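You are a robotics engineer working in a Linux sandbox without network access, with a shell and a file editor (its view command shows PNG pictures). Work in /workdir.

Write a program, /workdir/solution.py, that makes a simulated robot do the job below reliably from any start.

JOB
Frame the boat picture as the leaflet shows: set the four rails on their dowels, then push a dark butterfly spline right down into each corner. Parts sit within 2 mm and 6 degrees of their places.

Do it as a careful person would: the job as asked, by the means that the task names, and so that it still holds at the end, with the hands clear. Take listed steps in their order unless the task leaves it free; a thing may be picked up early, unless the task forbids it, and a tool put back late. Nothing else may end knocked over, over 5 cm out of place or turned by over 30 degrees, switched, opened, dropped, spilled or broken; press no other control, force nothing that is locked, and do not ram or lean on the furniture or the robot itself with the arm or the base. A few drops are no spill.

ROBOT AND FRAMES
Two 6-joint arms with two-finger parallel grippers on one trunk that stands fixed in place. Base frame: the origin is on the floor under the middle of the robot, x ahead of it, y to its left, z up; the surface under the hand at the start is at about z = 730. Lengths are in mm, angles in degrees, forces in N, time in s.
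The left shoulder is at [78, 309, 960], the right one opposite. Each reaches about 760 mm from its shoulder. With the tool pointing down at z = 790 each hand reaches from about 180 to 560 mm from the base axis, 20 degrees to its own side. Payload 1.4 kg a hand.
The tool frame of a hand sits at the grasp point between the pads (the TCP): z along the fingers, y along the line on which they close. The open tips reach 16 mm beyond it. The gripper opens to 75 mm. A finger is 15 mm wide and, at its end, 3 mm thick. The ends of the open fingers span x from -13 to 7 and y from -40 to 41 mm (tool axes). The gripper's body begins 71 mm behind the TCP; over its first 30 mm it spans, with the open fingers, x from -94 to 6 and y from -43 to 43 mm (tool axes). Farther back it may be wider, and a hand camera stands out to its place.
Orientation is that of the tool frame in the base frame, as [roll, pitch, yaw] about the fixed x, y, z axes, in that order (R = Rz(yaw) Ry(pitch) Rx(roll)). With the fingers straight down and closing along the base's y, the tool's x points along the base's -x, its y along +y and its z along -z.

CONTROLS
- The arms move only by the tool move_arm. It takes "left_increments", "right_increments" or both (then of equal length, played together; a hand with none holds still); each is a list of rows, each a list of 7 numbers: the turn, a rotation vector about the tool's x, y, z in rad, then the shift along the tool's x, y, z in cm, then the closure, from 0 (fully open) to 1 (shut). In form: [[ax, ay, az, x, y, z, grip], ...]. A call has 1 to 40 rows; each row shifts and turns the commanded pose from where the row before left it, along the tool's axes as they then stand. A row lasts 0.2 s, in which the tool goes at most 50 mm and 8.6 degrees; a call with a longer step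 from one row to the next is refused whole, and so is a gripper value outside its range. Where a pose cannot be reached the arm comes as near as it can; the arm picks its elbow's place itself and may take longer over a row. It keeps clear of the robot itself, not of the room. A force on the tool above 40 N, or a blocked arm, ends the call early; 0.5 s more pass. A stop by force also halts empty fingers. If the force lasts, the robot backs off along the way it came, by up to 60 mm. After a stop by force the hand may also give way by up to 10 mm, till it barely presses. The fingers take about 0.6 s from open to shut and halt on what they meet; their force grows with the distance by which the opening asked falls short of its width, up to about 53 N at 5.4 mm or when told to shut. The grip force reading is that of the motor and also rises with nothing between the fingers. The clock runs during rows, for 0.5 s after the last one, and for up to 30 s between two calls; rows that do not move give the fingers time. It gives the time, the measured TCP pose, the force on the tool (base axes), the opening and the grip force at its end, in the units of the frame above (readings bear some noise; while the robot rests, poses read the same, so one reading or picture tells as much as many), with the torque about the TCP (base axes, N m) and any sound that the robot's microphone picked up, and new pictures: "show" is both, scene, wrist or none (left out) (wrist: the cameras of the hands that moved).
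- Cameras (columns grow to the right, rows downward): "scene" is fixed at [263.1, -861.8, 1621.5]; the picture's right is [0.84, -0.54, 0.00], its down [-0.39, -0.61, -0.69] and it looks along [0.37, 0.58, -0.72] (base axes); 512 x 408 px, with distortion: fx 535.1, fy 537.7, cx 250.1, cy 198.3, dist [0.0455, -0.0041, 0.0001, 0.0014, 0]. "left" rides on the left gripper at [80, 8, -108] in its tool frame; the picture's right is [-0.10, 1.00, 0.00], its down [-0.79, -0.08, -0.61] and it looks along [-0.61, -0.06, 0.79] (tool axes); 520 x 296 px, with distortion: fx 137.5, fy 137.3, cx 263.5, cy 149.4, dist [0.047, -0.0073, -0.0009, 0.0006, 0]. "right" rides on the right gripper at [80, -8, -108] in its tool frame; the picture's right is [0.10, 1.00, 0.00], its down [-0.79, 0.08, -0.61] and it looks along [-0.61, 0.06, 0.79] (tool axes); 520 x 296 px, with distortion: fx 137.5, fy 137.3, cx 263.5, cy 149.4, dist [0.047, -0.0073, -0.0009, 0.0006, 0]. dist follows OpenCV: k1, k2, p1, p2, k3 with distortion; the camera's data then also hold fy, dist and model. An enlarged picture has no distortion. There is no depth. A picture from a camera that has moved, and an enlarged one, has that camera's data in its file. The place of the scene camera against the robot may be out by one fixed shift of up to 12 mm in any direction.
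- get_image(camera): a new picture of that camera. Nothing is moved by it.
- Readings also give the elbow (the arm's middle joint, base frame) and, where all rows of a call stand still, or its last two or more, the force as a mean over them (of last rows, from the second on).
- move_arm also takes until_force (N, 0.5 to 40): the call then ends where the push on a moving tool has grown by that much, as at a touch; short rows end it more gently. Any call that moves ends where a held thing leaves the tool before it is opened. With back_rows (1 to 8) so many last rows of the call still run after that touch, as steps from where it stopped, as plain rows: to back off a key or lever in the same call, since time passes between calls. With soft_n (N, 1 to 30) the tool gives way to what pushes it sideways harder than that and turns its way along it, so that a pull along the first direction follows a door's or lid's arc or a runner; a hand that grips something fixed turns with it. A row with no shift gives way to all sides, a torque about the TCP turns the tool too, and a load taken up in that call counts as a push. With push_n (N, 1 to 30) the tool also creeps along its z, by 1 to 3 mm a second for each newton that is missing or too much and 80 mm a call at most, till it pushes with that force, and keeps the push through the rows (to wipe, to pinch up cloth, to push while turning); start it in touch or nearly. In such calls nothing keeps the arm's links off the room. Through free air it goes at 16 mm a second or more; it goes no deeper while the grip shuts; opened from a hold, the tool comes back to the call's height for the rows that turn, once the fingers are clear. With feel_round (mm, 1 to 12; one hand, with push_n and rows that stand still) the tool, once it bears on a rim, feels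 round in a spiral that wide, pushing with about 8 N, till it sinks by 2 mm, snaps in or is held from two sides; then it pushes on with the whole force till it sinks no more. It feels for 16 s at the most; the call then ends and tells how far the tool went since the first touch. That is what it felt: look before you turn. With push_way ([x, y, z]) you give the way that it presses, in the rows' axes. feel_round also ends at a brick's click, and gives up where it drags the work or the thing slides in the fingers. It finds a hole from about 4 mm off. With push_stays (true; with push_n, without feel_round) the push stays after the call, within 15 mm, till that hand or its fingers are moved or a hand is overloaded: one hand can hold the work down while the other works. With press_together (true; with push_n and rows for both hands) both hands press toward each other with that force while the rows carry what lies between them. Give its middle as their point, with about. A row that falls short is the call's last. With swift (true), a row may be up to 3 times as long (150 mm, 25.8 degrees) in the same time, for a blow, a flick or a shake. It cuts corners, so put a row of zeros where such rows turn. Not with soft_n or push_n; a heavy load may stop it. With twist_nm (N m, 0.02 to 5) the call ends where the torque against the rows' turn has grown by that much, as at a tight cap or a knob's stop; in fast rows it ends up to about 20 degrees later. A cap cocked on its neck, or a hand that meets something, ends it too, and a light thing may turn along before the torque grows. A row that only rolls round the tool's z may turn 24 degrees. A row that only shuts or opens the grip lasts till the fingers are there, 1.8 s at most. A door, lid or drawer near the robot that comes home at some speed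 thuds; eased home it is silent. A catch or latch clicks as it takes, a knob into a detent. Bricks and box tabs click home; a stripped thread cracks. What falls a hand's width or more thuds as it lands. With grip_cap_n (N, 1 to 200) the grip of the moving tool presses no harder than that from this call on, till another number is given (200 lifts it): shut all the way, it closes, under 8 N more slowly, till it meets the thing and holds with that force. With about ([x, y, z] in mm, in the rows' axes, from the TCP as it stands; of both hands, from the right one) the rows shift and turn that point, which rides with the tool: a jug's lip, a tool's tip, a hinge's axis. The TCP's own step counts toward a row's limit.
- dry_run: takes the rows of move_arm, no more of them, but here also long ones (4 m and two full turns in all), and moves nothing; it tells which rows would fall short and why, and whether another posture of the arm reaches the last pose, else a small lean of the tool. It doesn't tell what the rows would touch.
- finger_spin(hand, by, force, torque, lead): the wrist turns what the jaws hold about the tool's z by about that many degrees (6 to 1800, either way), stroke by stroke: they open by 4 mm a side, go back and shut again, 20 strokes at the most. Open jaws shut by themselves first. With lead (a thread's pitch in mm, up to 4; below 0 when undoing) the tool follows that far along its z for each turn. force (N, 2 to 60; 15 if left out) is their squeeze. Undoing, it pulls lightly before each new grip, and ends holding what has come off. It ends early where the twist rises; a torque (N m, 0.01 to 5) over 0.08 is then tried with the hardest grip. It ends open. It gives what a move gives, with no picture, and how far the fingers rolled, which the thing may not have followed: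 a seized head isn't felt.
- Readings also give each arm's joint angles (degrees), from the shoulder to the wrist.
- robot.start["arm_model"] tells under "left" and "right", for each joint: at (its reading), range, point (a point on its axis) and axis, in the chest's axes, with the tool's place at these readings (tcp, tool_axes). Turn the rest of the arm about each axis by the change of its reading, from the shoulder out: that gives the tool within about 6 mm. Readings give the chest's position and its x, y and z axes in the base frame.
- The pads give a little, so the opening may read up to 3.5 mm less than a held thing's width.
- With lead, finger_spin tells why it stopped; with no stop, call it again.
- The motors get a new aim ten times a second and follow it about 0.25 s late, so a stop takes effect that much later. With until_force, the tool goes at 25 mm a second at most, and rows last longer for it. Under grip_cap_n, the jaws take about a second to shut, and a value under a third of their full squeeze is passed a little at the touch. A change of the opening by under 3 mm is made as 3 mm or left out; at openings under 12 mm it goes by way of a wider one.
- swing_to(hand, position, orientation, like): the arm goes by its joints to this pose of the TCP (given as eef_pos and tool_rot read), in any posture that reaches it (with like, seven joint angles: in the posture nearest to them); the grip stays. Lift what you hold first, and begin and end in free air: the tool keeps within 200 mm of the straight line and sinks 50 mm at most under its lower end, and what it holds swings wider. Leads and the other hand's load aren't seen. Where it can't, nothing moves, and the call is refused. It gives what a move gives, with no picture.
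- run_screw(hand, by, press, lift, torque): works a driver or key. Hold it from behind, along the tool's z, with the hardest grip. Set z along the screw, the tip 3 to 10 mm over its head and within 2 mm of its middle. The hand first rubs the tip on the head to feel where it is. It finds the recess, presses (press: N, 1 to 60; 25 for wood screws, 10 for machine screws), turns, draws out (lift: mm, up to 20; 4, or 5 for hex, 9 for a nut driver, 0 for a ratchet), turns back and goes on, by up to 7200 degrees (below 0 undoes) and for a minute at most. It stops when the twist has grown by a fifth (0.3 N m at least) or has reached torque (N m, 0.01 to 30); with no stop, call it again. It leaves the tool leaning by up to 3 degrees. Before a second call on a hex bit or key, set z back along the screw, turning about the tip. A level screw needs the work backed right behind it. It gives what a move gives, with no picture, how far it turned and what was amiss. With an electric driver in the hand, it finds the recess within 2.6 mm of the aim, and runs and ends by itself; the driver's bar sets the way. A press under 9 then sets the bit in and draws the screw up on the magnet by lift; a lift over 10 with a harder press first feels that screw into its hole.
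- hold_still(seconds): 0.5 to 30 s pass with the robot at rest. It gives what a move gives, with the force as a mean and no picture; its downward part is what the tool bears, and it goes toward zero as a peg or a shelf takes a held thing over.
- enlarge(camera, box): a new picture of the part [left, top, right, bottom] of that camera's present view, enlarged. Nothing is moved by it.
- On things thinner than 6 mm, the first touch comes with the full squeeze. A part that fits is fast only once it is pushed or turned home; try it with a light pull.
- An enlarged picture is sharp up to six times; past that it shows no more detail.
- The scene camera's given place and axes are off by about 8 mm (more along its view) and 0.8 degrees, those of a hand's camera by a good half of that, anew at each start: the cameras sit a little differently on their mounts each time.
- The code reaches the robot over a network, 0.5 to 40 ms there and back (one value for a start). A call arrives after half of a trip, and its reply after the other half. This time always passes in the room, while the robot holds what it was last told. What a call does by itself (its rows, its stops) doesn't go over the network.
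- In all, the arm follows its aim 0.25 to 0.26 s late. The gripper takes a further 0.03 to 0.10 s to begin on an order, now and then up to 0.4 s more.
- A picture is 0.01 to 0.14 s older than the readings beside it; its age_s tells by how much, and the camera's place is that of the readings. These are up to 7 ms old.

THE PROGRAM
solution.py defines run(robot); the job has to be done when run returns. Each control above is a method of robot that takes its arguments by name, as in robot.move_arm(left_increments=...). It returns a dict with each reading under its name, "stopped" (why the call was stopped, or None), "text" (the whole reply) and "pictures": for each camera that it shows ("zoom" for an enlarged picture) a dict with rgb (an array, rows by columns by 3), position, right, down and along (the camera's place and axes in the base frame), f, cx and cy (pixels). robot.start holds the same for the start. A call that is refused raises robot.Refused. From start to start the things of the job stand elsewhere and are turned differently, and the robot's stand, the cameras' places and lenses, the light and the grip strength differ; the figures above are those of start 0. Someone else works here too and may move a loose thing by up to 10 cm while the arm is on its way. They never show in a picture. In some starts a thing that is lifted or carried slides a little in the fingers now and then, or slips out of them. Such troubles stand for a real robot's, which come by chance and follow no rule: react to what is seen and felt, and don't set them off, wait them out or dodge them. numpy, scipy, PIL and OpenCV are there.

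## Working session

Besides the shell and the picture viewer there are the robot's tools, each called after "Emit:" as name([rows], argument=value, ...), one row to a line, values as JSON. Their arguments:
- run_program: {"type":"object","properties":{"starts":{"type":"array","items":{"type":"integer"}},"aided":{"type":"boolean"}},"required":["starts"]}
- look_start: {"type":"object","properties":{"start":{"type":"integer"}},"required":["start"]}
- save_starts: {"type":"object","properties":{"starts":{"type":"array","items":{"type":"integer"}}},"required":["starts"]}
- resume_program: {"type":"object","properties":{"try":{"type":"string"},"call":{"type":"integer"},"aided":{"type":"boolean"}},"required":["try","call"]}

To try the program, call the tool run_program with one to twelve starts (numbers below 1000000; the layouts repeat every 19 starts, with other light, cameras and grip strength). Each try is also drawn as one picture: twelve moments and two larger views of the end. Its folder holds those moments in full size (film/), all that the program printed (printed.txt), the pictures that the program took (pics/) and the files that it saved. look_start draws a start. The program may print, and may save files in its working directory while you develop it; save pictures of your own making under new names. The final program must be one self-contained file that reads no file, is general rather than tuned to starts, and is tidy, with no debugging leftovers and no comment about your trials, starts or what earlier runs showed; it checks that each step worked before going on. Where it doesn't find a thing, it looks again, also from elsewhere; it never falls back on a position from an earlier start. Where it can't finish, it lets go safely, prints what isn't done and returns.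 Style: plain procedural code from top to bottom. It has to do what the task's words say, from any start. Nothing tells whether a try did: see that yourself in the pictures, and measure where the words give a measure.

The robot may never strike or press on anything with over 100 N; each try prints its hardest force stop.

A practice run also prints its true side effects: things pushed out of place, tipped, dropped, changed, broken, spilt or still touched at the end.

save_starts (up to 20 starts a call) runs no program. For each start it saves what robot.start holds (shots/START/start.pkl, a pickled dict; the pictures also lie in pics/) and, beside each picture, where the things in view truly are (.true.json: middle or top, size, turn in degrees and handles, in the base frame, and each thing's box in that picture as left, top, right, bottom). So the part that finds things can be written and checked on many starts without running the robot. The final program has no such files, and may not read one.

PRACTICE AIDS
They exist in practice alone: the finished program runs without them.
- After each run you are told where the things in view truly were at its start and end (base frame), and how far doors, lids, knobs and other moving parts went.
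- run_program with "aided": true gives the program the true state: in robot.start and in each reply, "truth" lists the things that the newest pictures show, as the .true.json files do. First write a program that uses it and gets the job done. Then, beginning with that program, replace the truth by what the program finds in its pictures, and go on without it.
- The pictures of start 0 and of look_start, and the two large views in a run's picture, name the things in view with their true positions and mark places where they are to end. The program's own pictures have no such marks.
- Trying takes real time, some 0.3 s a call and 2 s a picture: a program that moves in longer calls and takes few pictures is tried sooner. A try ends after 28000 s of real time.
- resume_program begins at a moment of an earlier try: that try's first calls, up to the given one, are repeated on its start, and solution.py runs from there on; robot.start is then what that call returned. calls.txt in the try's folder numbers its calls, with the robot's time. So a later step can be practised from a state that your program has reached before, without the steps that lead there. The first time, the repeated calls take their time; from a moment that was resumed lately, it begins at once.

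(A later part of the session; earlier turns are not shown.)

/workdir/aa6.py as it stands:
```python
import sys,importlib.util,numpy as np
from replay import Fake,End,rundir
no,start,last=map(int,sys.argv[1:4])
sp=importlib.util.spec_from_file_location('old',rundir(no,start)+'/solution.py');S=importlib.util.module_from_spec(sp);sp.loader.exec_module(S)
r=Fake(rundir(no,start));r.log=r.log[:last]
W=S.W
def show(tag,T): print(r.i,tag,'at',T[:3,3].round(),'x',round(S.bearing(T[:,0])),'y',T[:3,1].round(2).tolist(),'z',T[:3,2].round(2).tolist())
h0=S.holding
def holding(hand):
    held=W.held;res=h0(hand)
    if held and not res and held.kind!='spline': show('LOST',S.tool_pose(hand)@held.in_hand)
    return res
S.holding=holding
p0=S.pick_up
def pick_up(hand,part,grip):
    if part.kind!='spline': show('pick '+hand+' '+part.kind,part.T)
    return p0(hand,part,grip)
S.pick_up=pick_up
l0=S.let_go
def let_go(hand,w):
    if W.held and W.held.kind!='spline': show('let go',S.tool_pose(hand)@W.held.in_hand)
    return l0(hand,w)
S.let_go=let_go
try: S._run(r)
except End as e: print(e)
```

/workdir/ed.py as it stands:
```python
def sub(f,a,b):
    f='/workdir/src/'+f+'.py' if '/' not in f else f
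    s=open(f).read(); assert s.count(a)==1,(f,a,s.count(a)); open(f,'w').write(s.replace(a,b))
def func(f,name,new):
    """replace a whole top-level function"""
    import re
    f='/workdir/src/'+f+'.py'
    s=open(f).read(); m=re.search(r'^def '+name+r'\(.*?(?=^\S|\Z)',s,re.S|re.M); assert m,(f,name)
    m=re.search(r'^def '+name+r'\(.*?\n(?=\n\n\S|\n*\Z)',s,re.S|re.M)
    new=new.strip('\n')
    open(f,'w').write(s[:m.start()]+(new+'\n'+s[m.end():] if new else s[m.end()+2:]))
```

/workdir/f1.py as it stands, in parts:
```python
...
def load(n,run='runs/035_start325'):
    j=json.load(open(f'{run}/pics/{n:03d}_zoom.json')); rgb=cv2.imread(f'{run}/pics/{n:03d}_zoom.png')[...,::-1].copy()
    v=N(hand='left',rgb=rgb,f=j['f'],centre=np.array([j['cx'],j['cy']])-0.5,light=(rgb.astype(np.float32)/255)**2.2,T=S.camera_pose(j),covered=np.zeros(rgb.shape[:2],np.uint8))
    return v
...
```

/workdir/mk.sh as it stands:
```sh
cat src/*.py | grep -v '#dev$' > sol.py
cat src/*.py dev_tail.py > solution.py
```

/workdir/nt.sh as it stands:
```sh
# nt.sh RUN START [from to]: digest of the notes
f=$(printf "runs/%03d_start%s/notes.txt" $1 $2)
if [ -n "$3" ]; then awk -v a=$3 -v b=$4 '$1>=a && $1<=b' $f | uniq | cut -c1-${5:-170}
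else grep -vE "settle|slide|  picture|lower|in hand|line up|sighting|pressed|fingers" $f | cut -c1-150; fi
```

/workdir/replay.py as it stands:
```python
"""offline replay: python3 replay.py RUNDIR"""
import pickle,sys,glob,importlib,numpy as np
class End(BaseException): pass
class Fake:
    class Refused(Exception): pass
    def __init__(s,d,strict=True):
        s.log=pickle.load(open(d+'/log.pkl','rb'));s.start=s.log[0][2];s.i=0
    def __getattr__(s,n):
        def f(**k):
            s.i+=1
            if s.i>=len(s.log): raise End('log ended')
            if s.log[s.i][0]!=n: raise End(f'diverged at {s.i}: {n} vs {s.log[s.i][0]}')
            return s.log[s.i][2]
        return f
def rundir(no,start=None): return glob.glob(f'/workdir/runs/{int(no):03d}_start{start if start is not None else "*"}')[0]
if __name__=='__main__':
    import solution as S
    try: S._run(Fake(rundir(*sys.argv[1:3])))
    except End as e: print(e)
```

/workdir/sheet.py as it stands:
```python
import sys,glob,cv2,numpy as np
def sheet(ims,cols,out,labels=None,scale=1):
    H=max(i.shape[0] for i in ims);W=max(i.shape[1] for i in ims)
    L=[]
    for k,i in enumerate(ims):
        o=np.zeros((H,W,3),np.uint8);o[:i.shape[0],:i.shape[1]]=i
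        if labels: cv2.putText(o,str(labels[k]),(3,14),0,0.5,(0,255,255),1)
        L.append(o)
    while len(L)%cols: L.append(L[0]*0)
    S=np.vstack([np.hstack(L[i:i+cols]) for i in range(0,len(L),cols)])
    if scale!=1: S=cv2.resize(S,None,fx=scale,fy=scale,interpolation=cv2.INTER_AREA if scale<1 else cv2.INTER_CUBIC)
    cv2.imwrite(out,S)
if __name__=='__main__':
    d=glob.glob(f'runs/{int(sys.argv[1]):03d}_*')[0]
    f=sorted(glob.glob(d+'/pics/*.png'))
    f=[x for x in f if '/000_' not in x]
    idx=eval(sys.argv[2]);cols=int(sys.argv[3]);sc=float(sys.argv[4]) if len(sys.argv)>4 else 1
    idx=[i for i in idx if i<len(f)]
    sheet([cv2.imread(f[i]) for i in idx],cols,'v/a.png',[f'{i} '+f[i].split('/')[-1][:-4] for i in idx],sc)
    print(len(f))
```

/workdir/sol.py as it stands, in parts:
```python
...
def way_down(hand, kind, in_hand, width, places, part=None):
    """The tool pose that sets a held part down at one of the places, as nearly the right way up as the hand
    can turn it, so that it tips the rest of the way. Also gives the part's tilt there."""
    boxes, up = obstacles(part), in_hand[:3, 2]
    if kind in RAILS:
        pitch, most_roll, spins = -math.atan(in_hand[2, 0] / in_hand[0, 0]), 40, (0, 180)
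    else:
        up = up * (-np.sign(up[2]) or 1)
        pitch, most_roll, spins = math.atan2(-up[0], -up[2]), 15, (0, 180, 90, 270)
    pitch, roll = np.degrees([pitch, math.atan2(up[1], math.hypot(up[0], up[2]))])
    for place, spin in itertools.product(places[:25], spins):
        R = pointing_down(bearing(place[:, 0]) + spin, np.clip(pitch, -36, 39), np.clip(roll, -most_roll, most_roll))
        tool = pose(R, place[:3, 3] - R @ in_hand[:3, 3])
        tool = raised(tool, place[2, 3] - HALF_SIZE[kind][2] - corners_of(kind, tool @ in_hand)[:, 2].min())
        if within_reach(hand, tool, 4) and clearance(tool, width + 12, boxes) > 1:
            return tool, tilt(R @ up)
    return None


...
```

```bash
cd /workdir && python - <<'E'
from ed import *
sub('g_plan','math.atan2(up[1], math.hypot(up[0], up[2]))','-math.atan2(up[1], math.hypot(up[0], up[2]))')
E
sh mk.sh && cp solution.py ver/049.py && grep -n "def way_down" -A20 sol.py; sed -n '346,353p' runs/048_start361/calls.txt
```

```text
1430:def way_down(hand, kind, in_hand, width, places, part=None):
1431-    """The tool pose that sets a held part down at one of the places, as nearly the right way up as the hand
1432-    can turn it, so that it tips the rest of the way. Also gives the part's tilt there."""
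1433-    boxes, up = obstacles(part), in_hand[:3, 2]
1434-    if kind in RAILS:
1435-        pitch, most_roll, spins = -math.atan(in_hand[2, 0] / in_hand[0, 0]), 40, (0, 180)
1436-    else:
1437-        up = up * (-np.sign(up[2]) or 1)
1438-        pitch, most_roll, spins = math.atan2(-up[0], -up[2]), 15, (0, 180, 90, 270)
1439-    pitch, roll = np.degrees([pitch, -math.atan2(up[1], math.hypot(up[0], up[2]))])
1440-    for place, spin in itertools.product(places[:25], spins):
1441-        R = pointing_down(bearing(place[:, 0]) + spin, np.clip(pitch, -36, 39), np.clip(roll, -most_roll, most_roll))
1442-        tool = pose(R, place[:3, 3] - R @ in_hand[:3, 3])
1443-        tool = raised(tool, place[2, 3] - HALF_SIZE[kind][2] - corners_of(kind, tool @ in_hand)[:, 2].min())
1444-        if within_reach(hand, tool, 4) and clearance(tool, width + 12, boxes) > 1:
1445-            return tool, tilt(R @ up)
1446-    return None
1447-
1448-
1449-def grip_for_setting_aside(hand, part):
1450-    """A grip with which a part can be set down elsewhere, the right way up if possible."""
346 497.0 s enlarge
347 501.1 s move_arm
348 502.1 s hold_still
349 502.9 s swing_to
350 503.6 s swing_to
351 508.5 s move_arm
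352 508.5 s enlarge
353 518.2 s move_arm
```

Emit:
resume_program(try="048_start361", call=350)

```text
start 361: the program ran to its end; ended at 1456 s after 778 calls; force stops 0; side effects: none; picture: runs/049_start361/film.png
truly, at the start (base frame, mm): boat picture middle [614.0, -62.0, 744.0], turned -165.0 degrees; long rail middle [628.0, 230.0, 746.0], turned -90.0 degrees; short rail middle [553.0, 220.0, 746.0], turned -87.0 degrees; butterfly spline middle [478.0, 250.0, 751.0], turned -80.0 degrees; butterfly spline middle [366.0, 134.0, 742.0], turned 4.0 degrees; long rail middle [614.0, -413.0, 746.0], turned 98.0 degrees; short rail middle [541.0, -347.0, 746.0], turned 82.0 degrees; butterfly spline middle [455.0, -240.0, 751.0], turned 49.0 degrees; butterfly spline middle [458.0, -346.0, 751.0], turned -131.0 degrees; right rail board middle [534.0, -356.0, 734.0], turned -101.0 degrees; left rail board middle [548.0, 230.0, 734.0], turned -90.0 degrees
truly, at the end (base frame, mm): boat picture middle [364.0, -18.0, 744.0], turned 174.0 degrees; long rail middle [372.0, 58.0, 751.0], turned 174.0 degrees; short rail middle [268.0, -9.0, 751.0], turned -96.0 degrees; butterfly spline middle [279.0, 65.0, 756.0], turned -142.0 degrees; butterfly spline middle [464.0, 45.0, 756.0], turned 129.0 degrees; long rail middle [356.0, -95.0, 751.0], turned -6.0 degrees; short rail middle [460.0, -28.0, 751.0], turned 84.0 degrees; butterfly spline middle [449.0, -101.0, 756.0], turned 39.0 degrees; butterfly spline middle [264.0, -83.0, 756.0], turned -50.0 degrees; right rail board middle [534.0, -356.0, 734.0], turned -101.0 degrees; left rail board middle [548.0, 230.0, 734.0], turned -90.0 degrees
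A long rail slipped out of the right hand.
A short rail slipped out of the right hand.
The picture is framed.
calls 776 cpu 108 t 1455.5
```

```bash
cd /workdir && sh nt.sh 49 361 | grep -E "rail\?|pick|set down|LOST|put in|STOP|OBST" | head -50; python aa6.py 49 361 400
```

```text
109     rail? short 0.86 207 [544.6, -348.9, 745.9] 0.5
111     rail? short 0.9 324 [546.3, -349.6, 747.8] 0.68
111     rail? long 0.75 290 [552.1, -332.1, 741.6] 4.01
113     rail? short 0.86 312 [545.9, -351.0, 746.5] 0.97
115     rail? short 0.82 294 [545.0, -352.8, 747.1] 0.21
117     rail? long 0.93 362 [350.2, -191.5, 747.5] 89.69
120     rail? short 0.86 281 [560.0, 211.2, 740.3] 0.35
122     rail? short 0.85 292 [560.0, 213.7, 744.0] 0.9
124     rail? short 0.98 315 [563.2, 212.2, 744.2] 0.54
126     rail? short 0.95 337 [563.4, 213.9, 745.7] 0.84
128     rail? short 0.97 339 [563.0, 214.3, 744.7] 1.14
134     rail? short 0.8 276 [561.1, 213.9, 740.5] 2.47
137     rail? long 0.79 305 [545.6, -375.1, 739.8] 19.14
137     rail? short 0.89 302 [544.9, -353.8, 746.4] 1.38
139     rail? long 0.95 371 [376.3, 53.9, 749.0] 5.81
169 pick left long [378.3, 56.5, 748.5] 9.0 38.0 [-2.5, -1.3, -14.0, -0.1, 9.4, 179.8]
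186 set down [360.0, 400.0, 737.0] 0.01
197 pick left long [360.5, 399.8, 735.2] 0.0 44.0 [-2.5, -0.0, -12.7, -0.0, 0.0, -0.0]
209 put in long 1
234 put in long 1
287 pick right long [347.3, -192.0, 744.1] 10.0 30.0 [1.7, 18.2, -0.1, 90.0, 1.9, 1.9]
304 set down [300.0, -400.0, 746.1] 52.77
314     rail? long 0.99 287 [310.2, -406.9, 738.5] 1.63
317 pick right long [309.8, -407.3, 738.6] 0.0 44.0 [2.3, 0.0, -12.7, -0.0, 0.8, -0.0]
328 STOPPED stopped in row 5 (right hand): the held thing left the tool; the commanded pose is now the measured one
331 LOST [311.3, -407.5, 783.5]
333     rail? long 0.97 371 [314.4, -410.3, 737.9] 7.14
336 pick right long [313.8, -409.6, 738.7] 0.0 44.0 [2.3, -0.0, -12.7, -0.0, 0.8, 0.0]
349 put in long 0
385 pick left short [561.9, 216.0, 742.6] 0.0 44.0 [2.4, -0.0, -12.7, -0.0, 0.4, -0.0]
398 put in short 1
427 pick right short [542.7, -354.4, 746.1] 0.0 44.0 [2.7, -0.0, -12.7, -0.0, -0.9, 0.0]
441 put in short 0
442 STOPPED stopped in row 1 (right hand): the held thing left the tool; the commanded pose is now the measured one
445 LOST [544.3, -354.3, 805.2]
447     rail? short 0.97 296 [533.4, -354.0, 746.2] 6.32
447     rail? long 0.74 263 [535.7, -335.4, 744.1] 6.41
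450 pick right short [532.2, -350.9, 746.0] 0.0 44.0 [2.7, -0.0, -12.7, -0.0, -0.9, -0.0]
463 put in short 0
500 pick left spline [487.6, 308.8, 747.9] 0.0 38.0 [-0.0, -2.5, -16.0, -0.0, -0.0, -90.0]
511 put in spline 1
551 pick left spline [370.3, 130.8, 739.9] 0.0 38.0 [-0.0, -2.5, -16.0, -0.0, -0.0, -90.0]
561 put in spline 3
579 put in spline 3
628 pick right spline [457.5, -246.7, 750.8] 0.0 38.0 [-0.0, -2.5, -16.0, -0.0, -0.0, -90.0]
639 put in spline 2
676 pick right spline [459.4, -351.0, 752.0] 0.0 38.0 [-0.0, -2.5, -16.0, -0.0, -0.0, -90.0]
690 put in spline 0
169 pick left long at [378.  57. 749.] x -6 y [0.1, 0.99, -0.0] z [-0.0, 0.0, 1.0]
192 let go at [360. 401. 736.] x -71 y [0.95, 0.32, -0.0] z [0.0, -0.0, 1.0]
197 pick left long at [360. 400. 735.] x -72 y [0.95, 0.32, -0.0] z [0.0, -0.0, 1.0]
278 let go at [378.  54. 748.] x -7 y [0.11, 0.99, -0.0] z [-0.0, 0.0, 1.0]
287 pick right long at [ 347. -192.  744.] x 148 y [0.03, -0.03, -1.0] z [-0.54, -0.84, 0.01]
310 let go at [ 300. -399.  748.] x 68 y [-0.56, 0.23, -0.79] z [-0.74, 0.29, 0.61]
317 pick right long at [ 310. -407.  739.] x 69 y [-0.94, 0.35, 0.0] z [0.0, 0.01, 1.0]
A long rail slipped out of the right hand.
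331 LOST at [ 310. -410.  770.] x 69 y [-0.93, 0.36, -0.01] z [0.0, 0.02, 1.0]
336 pick right long at [ 314. -410.  739.] x 70 y [-0.94, 0.34, 0.0] z [0.0, 0.01, 1.0]
376 let go at [ 362. -100.  750.] x 174 y [-0.11, -0.99, -0.0] z [-0.0, 0.0, 1.0]
385 pick left short at [562. 216. 743.] x 93 y [-1.0, -0.05, 0.0] z [-0.0, 0.01, 1.0]
log ended
```

```bash
cd /workdir && python - <<'E'
import pickle,cv2
from sheet import sheet
log=pickle.load(open('runs/048_start345/log.pkl','rb'))
I=[i for i in (467,468,471,472,494,495,498,499) if log[i][0]=='enlarge']
sheet([log[i][2]['pictures']['zoom']['rgb'][...,::-1].copy() for i in I],2,'v/a.png',[str(i) for i in I],1.2)
E
```

```text
(no output)
```

View /workdir/v/a.png

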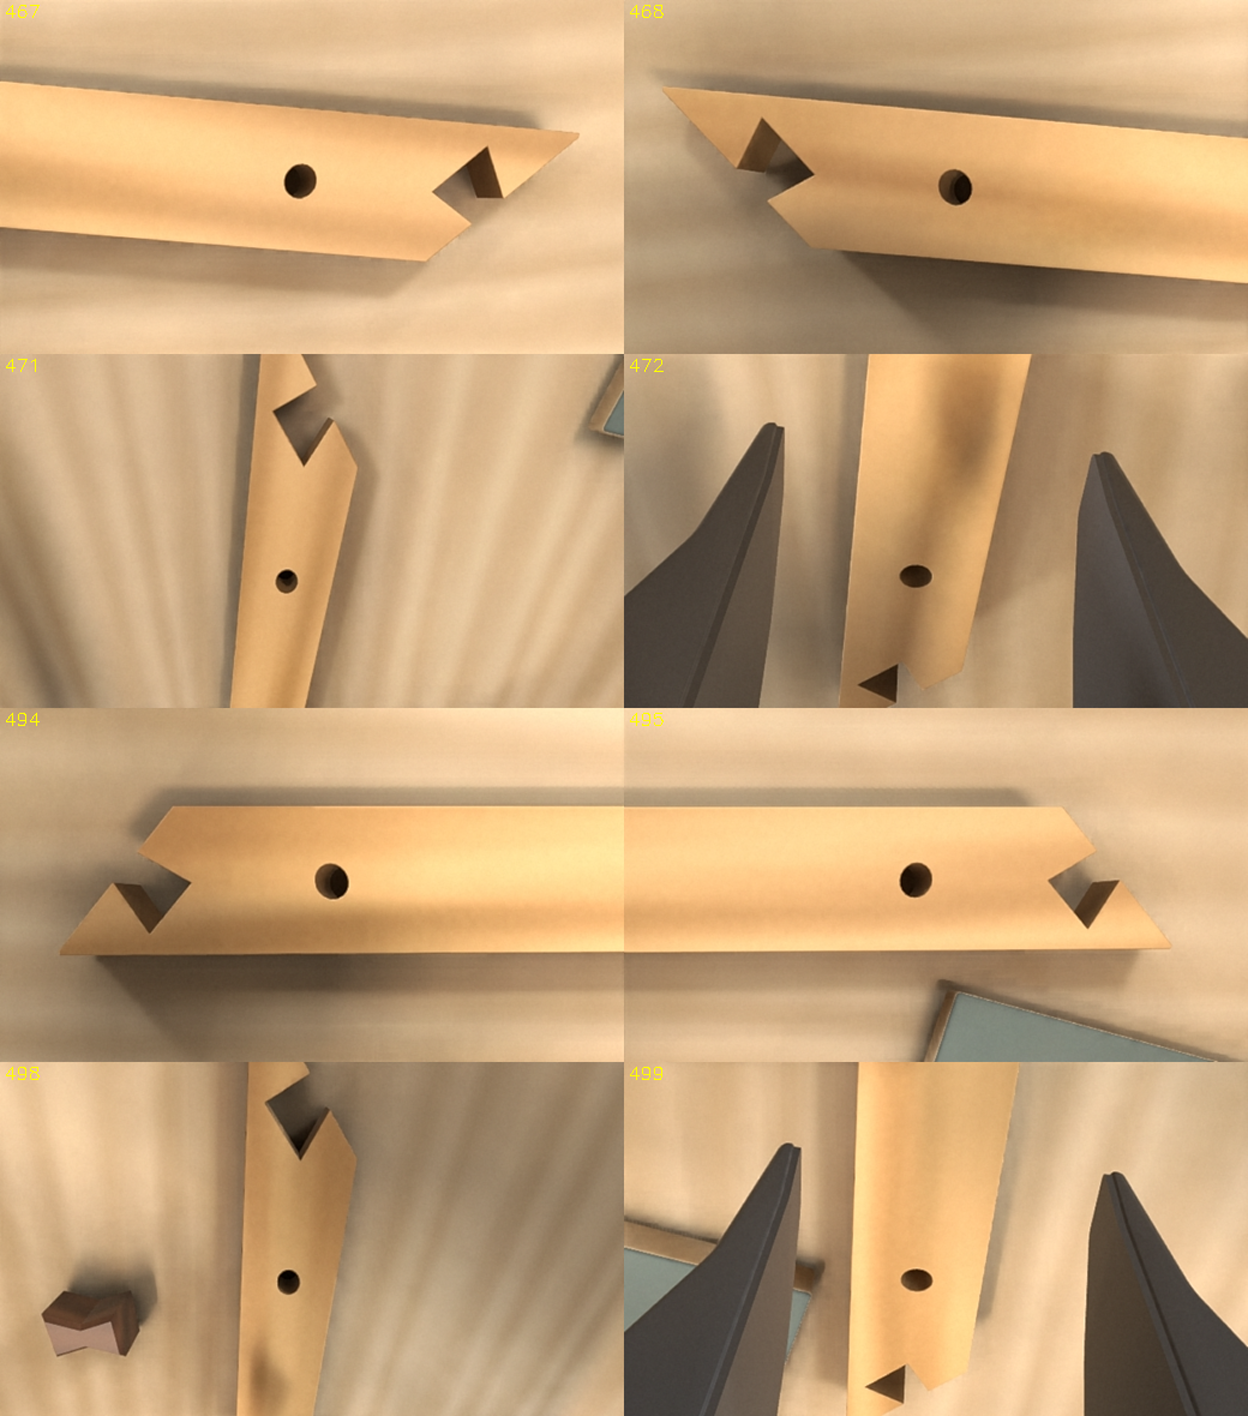

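Emit:
run_program(starts=[378,379,380,382,383,384,385,386,387,388,389,390])

```text
start 378: the program ran to its end; ended at 941 s after 783 calls; force stops 0; side effects: none; picture: runs/050_start378/film.png
truly, at the start (base frame, mm): boat picture middle [552.0, 92.0, 744.0], turned -150.0 degrees; long rail middle [628.0, 429.0, 746.0], turned -77.0 degrees; short rail middle [557.0, 402.0, 746.0], turned -74.0 degrees; butterfly spline middle [477.0, 414.0, 751.0], turned -67.0 degrees; butterfly spline middle [418.0, 248.0, 742.0], turned -178.0 degrees; long rail middle [625.0, -188.0, 746.0], turned 91.0 degrees; short rail middle [552.0, -238.0, 746.0], turned -77.0 degrees; butterfly spline middle [435.0, -176.0, 751.0], turned 26.0 degrees; butterfly spline middle [475.0, -211.0, 751.0], turned -4.0 degrees
truly, at the end (base frame, mm): boat picture middle [374.0, 48.0, 744.0], turned -175.0 degrees; long rail middle [368.0, 124.0, 751.0], turned -175.0 degrees; short rail middle [470.0, 56.0, 751.0], turned 95.0 degrees; butterfly spline middle [461.0, 129.0, 756.0], turned -40.0 degrees; butterfly spline middle [275.0, 113.0, 756.0], turned -130.0 degrees; long rail middle [381.0, -29.0, 751.0], turned 5.0 degrees; short rail middle [278.0, 40.0, 751.0], turned -85.0 degrees; butterfly spline middle [288.0, -34.0, 756.0], turned 141.0 degrees; butterfly spline middle [474.0, -18.0, 756.0], turned 49.0 degrees; left rail board middle [550.0, 411.0, 734.0], turned -77.0 degrees; right rail board middle [545.0, -190.0, 734.0], turned -89.0 degrees
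A long rail slipped out of the left hand.
A long rail slipped out of the right hand.
The picture is framed.
calls 784 cpu 50 t 941.4

start 379: the program ran to its end; ended at 1075 s after 896 calls; force stops 0; side effects: none; picture: runs/050_start379/film.png
truly, at the start (base frame, mm): boat picture middle [693.0, -18.0, 744.0], turned -88.0 degrees; long rail middle [677.0, 291.0, 746.0], turned -87.0 degrees; short rail middle [567.0, 291.0, 746.0], turned -100.0 degrees; butterfly spline middle [434.0, 299.0, 742.0], turned -65.0 degrees; butterfly spline middle [485.0, 142.0, 742.0], turned 34.0 degrees; long rail middle [654.0, -383.0, 746.0], turned -118.0 degrees; short rail middle [592.0, -309.0, 746.0], turned 80.0 degrees; butterfly spline middle [498.0, -226.0, 751.0], turned -119.0 degrees; butterfly spline middle [512.0, -322.0, 751.0], turned -18.0 degrees; right rail board middle [585.0, -318.0, 734.0], turned -103.0 degrees; left rail board middle [597.0, 286.0, 734.0], turned -87.0 degrees
truly, at the end (base frame, mm): boat picture middle [385.0, 34.0, 744.0], turned -84.0 degrees; long rail middle [461.0, 42.0, 751.0], turned 96.0 degrees; short rail middle [375.0, 129.0, 751.0], turned -174.0 degrees; butterfly spline middle [302.0, 119.0, 756.0], turned -129.0 degrees; butterfly spline middle [449.0, 133.0, 756.0], turned 140.0 degrees; long rail middle [308.0, 26.0, 751.0], turned -84.0 degrees; short rail middle [394.0, -62.0, 751.0], turned 6.0 degrees; butterfly spline middle [320.0, -67.0, 756.0], turned -39.0 degrees; butterfly spline middle [467.0, -51.0, 756.0], turned -130.0 degrees; right rail board middle [585.0, -318.0, 734.0], turned -103.0 degrees; left rail board middle [597.0, 286.0, 734.0], turned -87.0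 degrees
The picture is framed.
calls 897 cpu 49 t 1074.6

start 380: the program ran to its end; ended at 958 s after 872 calls; force stops 0; side effects: none; picture: runs/050_start380/film.png
truly, at the start (base frame, mm): boat picture middle [614.0, -62.0, 744.0], turned -165.0 degrees; long rail middle [628.0, 230.0, 746.0], turned -90.0 degrees; short rail middle [553.0, 220.0, 746.0], turned -87.0 degrees; butterfly spline middle [478.0, 250.0, 751.0], turned -80.0 degrees; butterfly spline middle [366.0, 134.0, 742.0], turned 4.0 degrees; long rail middle [614.0, -413.0, 746.0], turned 98.0 degrees; short rail middle [541.0, -347.0, 746.0], turned 82.0 degrees; butterfly spline middle [455.0, -240.0, 751.0], turned 49.0 degrees; butterfly spline middle [458.0, -346.0, 751.0], turned -131.0 degrees; left rail board middle [548.0, 230.0, 734.0], turned -90.0 degrees; right rail board middle [534.0, -356.0, 734.0], turned -101.0 degrees
truly, at the end (base frame, mm): boat picture middle [367.0, 3.0, 744.0], turned -174.0 degrees; long rail middle [359.0, 79.0, 751.0], turned -174.0 degrees; short rail middle [463.0, 14.0, 751.0], turned 96.0 degrees; butterfly spline middle [267.0, 66.0, 756.0], turned -129.0 degrees; butterfly spline middle [452.0, 86.0, 756.0], turned 141.0 degrees; long rail middle [376.0, -74.0, 751.0], turned 6.0 degrees; short rail middle [272.0, -8.0, 751.0], turned -84.0 degrees; butterfly spline middle [283.0, -82.0, 756.0], turned 141.0 degrees; butterfly spline middle [468.0, -60.0, 756.0], turned -129.0 degrees; right rail board middle [534.0, -356.0, 734.0], turned -101.0 degrees; left rail board middle [548.0, 230.0, 734.0], turned -90.0 degrees
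The picture is framed.
calls 873 cpu 48 t 957.8

start 382: the program ran to its end; ended at 891 s after 765 calls; force stops 0; side effects: none; picture: runs/050_start382/film.png
truly, at the start (base frame, mm): boat picture middle [714.0, 91.0, 744.0], turned -84.0 degrees; long rail middle [694.0, 408.0, 745.0], turned 75.0 degrees; short rail middle [569.0, 379.0, 746.0], turned -95.0 degrees; butterfly spline middle [499.0, 419.0, 751.0], turned -88.0 degrees; butterfly spline middle [481.0, 302.0, 751.0], turned -62.0 degrees; long rail middle [647.0, -263.0, 746.0], turned -64.0 degrees; short rail middle [548.0, -194.0, 746.0], turned -88.0 degrees; butterfly spline middle [463.0, -168.0, 751.0], turned -51.0 degrees; butterfly spline middle [465.0, -217.0, 751.0], turned -75.0 degrees; right rail board middle [560.0, -216.0, 734.0], turned -93.0 degrees; left rail board middle [566.0, 389.0, 734.0], turned -98.0 degrees
truly, at the end (base frame, mm): boat picture middle [377.0, 57.0, 744.0], turned -82.0 degrees; long rail middle [453.0, 68.0, 751.0], turned 98.0 degrees; short rail middle [364.0, 152.0, 751.0], turned -172.0 degrees; butterfly spline middle [438.0, 160.0, 756.0], turned -36.0 degrees; butterfly spline middle [290.0, 139.0, 756.0], turned -127.0 degrees; long rail middle [300.0, 46.0, 751.0], turned -82.0 degrees; short rail middle [390.0, -38.0, 751.0], turned 8.0 degrees; butterfly spline middle [316.0, -46.0, 756.0], turned -37.0 degrees; butterfly spline middle [462.0, -25.0, 756.0], turned -127.0 degrees; left rail board middle [565.0, 389.0, 734.0], turned -98.0 degrees; right rail board middle [560.0, -216.0, 734.0], turned -93.0 degrees
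The picture is framed.
calls 766 cpu 40 t 890.5

start 383: the program ran to its end; ended at 1010 s after 933 calls; force stops 0; side effects: none; picture: runs/050_start383/film.png
truly, at the start (base frame, mm): boat picture middle [535.0, 149.0, 744.0], turned -101.0 degrees; long rail middle [659.0, 471.0, 744.0], turned -131.0 degrees; short rail middle [512.0, 447.0, 746.0], turned 77.0 degrees; butterfly spline middle [454.0, 484.0, 751.0], turned -85.0 degrees; butterfly spline middle [414.0, 396.0, 751.0], turned -91.0 degrees; long rail middle [618.0, -203.0, 746.0], turned 75.0 degrees; short rail middle [548.0, -174.0, 746.0], turned 78.0 degrees; butterfly spline middle [409.0, -4.0, 742.0], turned -44.0 degrees; butterfly spline middle [468.0, -183.0, 751.0], turned -20.0 degrees; left rail board middle [522.0, 457.0, 734.0], turned -95.0 degrees; right rail board middle [541.0, -182.0, 734.0], turned -105.0 degrees
truly, at the end (base frame, mm): boat picture middle [396.0, 61.0, 744.0], turned -130.0 degrees; long rail middle [337.0, 111.0, 751.0], turned -131.0 degrees; short rail middle [459.0, 134.0, 751.0], turned 140.0 degrees; butterfly spline middle [400.0, 180.0, 756.0], turned -176.0 degrees; butterfly spline middle [513.0, 84.0, 756.0], turned -86.0 degrees; long rail middle [455.0, 11.0, 751.0], turned 50.0 degrees; short rail middle [334.0, -13.0, 751.0], turned -41.0 degrees; butterfly spline middle [393.0, -59.0, 756.0], turned 4.0 degrees; butterfly spline middle [279.0, 38.0, 756.0], turned -85.0 degrees; left rail board middle [522.0, 457.0, 734.0], turned -95.0 degrees; right rail board middle [541.0, -182.0, 734.0], turned -105.0 degrees
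The picture is framed.
calls 934 cpu 53 t 1010.1

start 384: the program ran to its end; ended at 804 s after 663 calls; force stops 0; side effects: none; picture: runs/050_start384/film.png
truly, at the start (base frame, mm): boat picture middle [611.0, 88.0, 744.0], turned 10.0 degrees; long rail middle [628.0, 380.0, 746.0], turned -90.0 degrees; short rail middle [519.0, 384.0, 746.0], turned -93.0 degrees; butterfly spline middle [478.0, 400.0, 751.0], turned -80.0 degrees; butterfly spline middle [382.0, 316.0, 742.0], turned -53.0 degrees; long rail middle [625.0, -233.0, 746.0], turned 95.0 degrees; short rail middle [550.0, -230.0, 746.0], turned 98.0 degrees; butterfly spline middle [355.0, -117.0, 742.0], turned -74.0 degrees; butterfly spline middle [477.0, -265.0, 751.0], turned 0.0 degrees; right rail board middle [546.0, -240.0, 734.0], turned -85.0 degrees; left rail board middle [548.0, 380.0, 734.0], turned -90.0 degrees
truly, at the end (base frame, mm): boat picture middle [363.0, 22.0, 744.0], turned 89.0 degrees; long rail middle [286.0, 24.0, 751.0], turned -91.0 degrees; short rail middle [365.0, 118.0, 751.0], turned 179.0 degrees; butterfly spline middle [439.0, 113.0, 756.0], turned -46.0 degrees; butterfly spline middle [291.0, 117.0, 756.0], turned -137.0 degrees; long rail middle [440.0, 20.0, 751.0], turned 89.0 degrees; short rail middle [360.0, -74.0, 751.0], turned -1.0 degrees; butterfly spline middle [287.0, -69.0, 756.0], turned -46.0 degrees; butterfly spline middle [435.0, -72.0, 756.0], turned 44.0 degrees; left rail board middle [548.0, 380.0, 734.0], turned -90.0 degrees; right rail board middle [545.0, -240.0, 734.0], turned -85.0 degrees
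The picture is framed.
calls 664 cpu 39 t 803.8

start 385: the program ran to its end; ended at 839 s after 815 calls; force stops 0; side effects: none; picture: runs/050_start385/film.png
truly, at the start (base frame, mm): boat picture middle [516.0, 19.0, 744.0], turned -90.0 degrees; long rail middle [646.0, 333.0, 746.0], turned 59.0 degrees; short rail middle [488.0, 391.0, 746.0], turned -173.0 degrees; butterfly spline middle [437.0, 295.0, 751.0], turned -23.0 degrees; butterfly spline middle [416.0, 203.0, 751.0], turned 46.0 degrees; long rail middle [604.0, -277.0, 746.0], turned 90.0 degrees; short rail middle [529.0, -267.0, 746.0], turned 93.0 degrees; butterfly spline middle [424.0, -181.0, 751.0], turned 69.0 degrees; butterfly spline middle [454.0, -297.0, 751.0], turned -5.0 degrees; left rail board middle [523.0, 297.0, 734.0], turned -96.0 degrees; right rail board middle [524.0, -277.0, 734.0], turned -90.0 degrees
truly, at the end (base frame, mm): boat picture middle [391.0, -18.0, 744.0], turned -109.0 degrees; long rail middle [318.0, 8.0, 751.0], turned -109.0 degrees; short rail middle [423.0, 73.0, 751.0], turned 160.0 degrees; butterfly spline middle [352.0, 95.0, 756.0], turned -154.0 degrees; butterfly spline middle [492.0, 45.0, 756.0], turned 116.0 degrees; long rail middle [464.0, -44.0, 751.0], turned 71.0 degrees; short rail middle [359.0, -109.0, 751.0], turned -20.0 degrees; butterfly spline middle [290.0, -81.0, 756.0], turned 116.0 degrees; butterfly spline middle [431.0, -130.0, 756.0], turned 25.0 degrees; left rail board middle [524.0, 297.0, 734.0], turned -96.0 degrees; right rail board middle [524.0, -278.0, 734.0], turned -90.0 degrees
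The picture is framed.
calls 816 cpu 41 t 839.4

start 386: the program ran to its end; ended at 853 s after 702 calls; force stops 0; side effects: none; picture: runs/050_start386/film.png
truly, at the start (base frame, mm): boat picture middle [579.0, 69.0, 744.0], turned 80.0 degrees; long rail middle [597.0, 433.0, 746.0], turned -1.0 degrees; short rail middle [493.0, 290.0, 746.0], turned -33.0 degrees; butterfly spline middle [463.0, 388.0, 751.0], turned -79.0 degrees; butterfly spline middle [388.0, 238.0, 742.0], turned -92.0 degrees; long rail middle [629.0, -258.0, 746.0], turned 78.0 degrees; short rail middle [544.0, -257.0, 746.0], turned 77.0 degrees; butterfly spline middle [457.0, -143.0, 751.0], turned -170.0 degrees; butterfly spline middle [464.0, -266.0, 751.0], turned -21.0 degrees; right rail board middle [537.0, -265.0, 734.0], turned -106.0 degrees; left rail board middle [534.0, 370.0, 734.0], turned -89.0 degrees
truly, at the end (base frame, mm): boat picture middle [376.0, 37.0, 744.0], turned 102.0 degrees; long rail middle [452.0, 52.0, 751.0], turned 102.0 degrees; short rail middle [356.0, 130.0, 751.0], turned -168.0 degrees; butterfly spline middle [430.0, 142.0, 756.0], turned -34.0 degrees; butterfly spline middle [285.0, 113.0, 756.0], turned -124.0 degrees; long rail middle [300.0, 21.0, 751.0], turned -78.0 degrees; short rail middle [396.0, -57.0, 751.0], turned 12.0 degrees; butterfly spline middle [322.0, -69.0, 756.0], turned -32.0 degrees; butterfly spline middle [468.0, -39.0, 756.0], turned -123.0 degrees; left rail board middle [534.0, 370.0, 734.0], turned -89.0 degrees; right rail board middle [537.0, -265.0, 734.0], turned -106.0 degrees
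The picture is framed.
calls 703 cpu 38 t 853.3

start 387: the program ran to its end; ended at 961 s after 759 calls; force stops 0; side effects: none; picture: runs/050_start387/film.png
truly, at the start (base frame, mm): boat picture middle [501.0, 116.0, 744.0], turned -165.0 degrees; long rail middle [604.0, 444.0, 746.0], turned 82.0 degrees; short rail middle [534.0, 393.0, 746.0], turned -77.0 degrees; butterfly spline middle [455.0, 410.0, 751.0], turned -70.0 degrees; butterfly spline middle [455.0, 315.0, 751.0], turned -141.0 degrees; long rail middle [628.0, -190.0, 746.0], turned 90.0 degrees; short rail middle [558.0, -202.0, 746.0], turned -82.0 degrees; butterfly spline middle [409.0, -91.0, 736.0], turned -93.0 degrees; butterfly spline middle [479.0, -185.0, 751.0], turned 179.0 degrees; left rail board middle [528.0, 402.0, 734.0], turned -80.0 degrees; right rail board middle [548.0, -190.0, 734.0], turned -90.0 degrees
truly, at the end (base frame, mm): boat picture middle [382.0, 29.0, 744.0], turned -167.0 degrees; long rail middle [364.0, 104.0, 751.0], turned -168.0 degrees; short rail middle [476.0, 50.0, 751.0], turned 103.0 degrees; butterfly spline middle [456.0, 121.0, 756.0], turned -32.0 degrees; butterfly spline middle [274.0, 82.0, 756.0], turned -122.0 degrees; long rail middle [399.0, -46.0, 751.0], turned 12.0 degrees; short rail middle [288.0, 8.0, 751.0], turned -77.0 degrees; butterfly spline middle [490.0, -23.0, 756.0], turned 57.0 degrees; butterfly spline middle [308.0, -63.0, 756.0], turned -32.0 degrees; left rail board middle [528.0, 402.0, 734.0], turned -80.0 degrees; right rail board middle [548.0, -190.0, 734.0], turned -90.0 degrees
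A short rail slipped out of the left hand.
The picture is framed.
calls 760 cpu 47 t 961.0

start 388: the program ran to its end; ended at 911 s after 823 calls; force stops 0; side effects: none; picture: runs/050_start388/film.png
truly, at the start (base frame, mm): boat picture middle [622.0, 4.0, 744.0], turned -38.0 degrees; long rail middle [615.0, 299.0, 746.0], turned -103.0 degrees; short rail middle [532.0, 329.0, 746.0], turned 89.0 degrees; butterfly spline middle [473.0, 353.0, 751.0], turned -93.0 degrees; butterfly spline middle [423.0, 255.0, 751.0], turned 4.0 degrees; long rail middle [602.0, -362.0, 746.0], turned 60.0 degrees; short rail middle [512.0, -288.0, 746.0], turned 90.0 degrees; butterfly spline middle [425.0, -251.0, 751.0], turned -146.0 degrees; butterfly spline middle [431.0, -351.0, 751.0], turned -111.0 degrees; right rail board middle [507.0, -298.0, 734.0], turned -93.0 degrees; left rail board middle [537.0, 317.0, 734.0], turned -103.0 degrees
truly, at the end (base frame, mm): boat picture middle [385.0, 47.0, 744.0], turned -85.0 degrees; long rail middle [461.0, 54.0, 751.0], turned 95.0 degrees; short rail middle [376.0, 143.0, 751.0], turned -175.0 degrees; butterfly spline middle [450.0, 146.0, 756.0], turned -40.0 degrees; butterfly spline middle [303.0, 133.0, 756.0], turned 50.0 degrees; long rail middle [308.0, 40.0, 751.0], turned -85.0 degrees; short rail middle [393.0, -48.0, 751.0], turned 5.0 degrees; butterfly spline middle [319.0, -52.0, 756.0], turned -40.0 degrees; butterfly spline middle [467.0, -39.0, 756.0], turned -130.0 degrees; right rail board middle [507.0, -298.0, 734.0], turned -93.0 degrees; left rail board middle [537.0, 317.0, 734.0], turned -103.0 degrees
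The picture is framed.
calls 824 cpu 41 t 911.4

start 389: the program ran to its end; ended at 904 s after 745 calls; force stops 0; side effects: none; picture: runs/050_start389/film.png
truly, at the start (base frame, mm): boat picture middle [610.0, 62.0, 744.0], turned -5.0 degrees; long rail middle [620.0, 342.0, 746.0], turned -84.0 degrees; short rail middle [547.0, 325.0, 746.0], turned -81.0 degrees; butterfly spline middle [473.0, 328.0, 751.0], turned -26.0 degrees; butterfly spline middle [412.0, 205.0, 736.0], turned -92.0 degrees; long rail middle [611.0, -311.0, 746.0], turned -79.0 degrees; short rail middle [506.0, -314.0, 746.0], turned 98.0 degrees; butterfly spline middle [429.0, -147.0, 751.0], turned -142.0 degrees; butterfly spline middle [445.0, -300.0, 751.0], turned -21.0 degrees; left rail board middle [541.0, 334.0, 734.0], turned -84.0 degrees; right rail board middle [521.0, -263.0, 734.0], turned -92.0 degrees
truly, at the end (base frame, mm): boat picture middle [389.0, -5.0, 744.0], turned 14.0 degrees; long rail middle [371.0, 70.0, 751.0], turned -165.0 degrees; short rail middle [483.0, 19.0, 751.0], turned 104.0 degrees; butterfly spline middle [281.0, 43.0, 756.0], turned -122.0 degrees; butterfly spline middle [462.0, 90.0, 756.0], turned -31.0 degrees; long rail middle [408.0, -80.0, 751.0], turned 14.0 degrees; short rail middle [296.0, -29.0, 751.0], turned -76.0 degrees; butterfly spline middle [317.0, -100.0, 756.0], turned -30.0 degrees; butterfly spline middle [498.0, -53.0, 756.0], turned -121.0 degrees; left rail board middle [541.0, 334.0, 734.0], turned -84.0 degrees; right rail board middle [521.0, -263.0, 734.0], turned -92.0 degrees
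The picture is framed.
calls 746 cpu 44 t 904.2

start 390: the program ran to its end; ended at 639 s after 466 calls; force stops 0; side effects: none; picture: runs/050_start390/film.png
truly, at the start (base frame, mm): boat picture middle [533.0, 29.0, 744.0], turned 154.0 degrees; long rail middle [669.0, 407.0, 746.0], turned 51.0 degrees; short rail middle [554.0, 322.0, 746.0], turned -86.0 degrees; butterfly spline middle [460.0, 413.0, 751.0], turned 161.0 degrees; butterfly spline middle [472.0, 286.0, 751.0], turned -36.0 degrees; long rail middle [655.0, -287.0, 746.0], turned -70.0 degrees; short rail middle [547.0, -247.0, 746.0], turned 93.0 degrees; butterfly spline middle [412.0, -140.0, 741.0], turned 84.0 degrees; butterfly spline middle [472.0, -277.0, 751.0], turned -5.0 degrees; left rail board middle [548.0, 332.0, 734.0], turned -89.0 degrees; right rail board middle [542.0, -257.0, 734.0], turned -90.0 degrees
truly, at the end (base frame, mm): boat picture middle [375.0, 25.0, 744.0], turned -170.0 degrees; long rail middle [729.0, 411.0, 737.0], turned 47.0 degrees; short rail middle [548.0, 323.0, 746.0], turned -85.0 degrees; butterfly spline middle [466.0, 286.0, 751.0], turned -35.0 degrees; long rail middle [388.0, -51.0, 751.0], turned 10.0 degrees; short rail middle [547.0, -247.0, 746.0], turned 93.0 degrees; butterfly spline middle [412.0, -140.0, 741.0], turned 84.0 degrees; butterfly spline middle [472.0, -277.0, 751.0], turned -5.0 degrees; left rail board middle [543.0, 333.0, 734.0], turned -88.0 degrees; right rail board middle [542.0, -257.0, 734.0], turned -90.0 degrees
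Not in place: 1 long rail(s), 2 short rail(s), 4 spline(s).
calls 467 cpu 154 t 639.0
```

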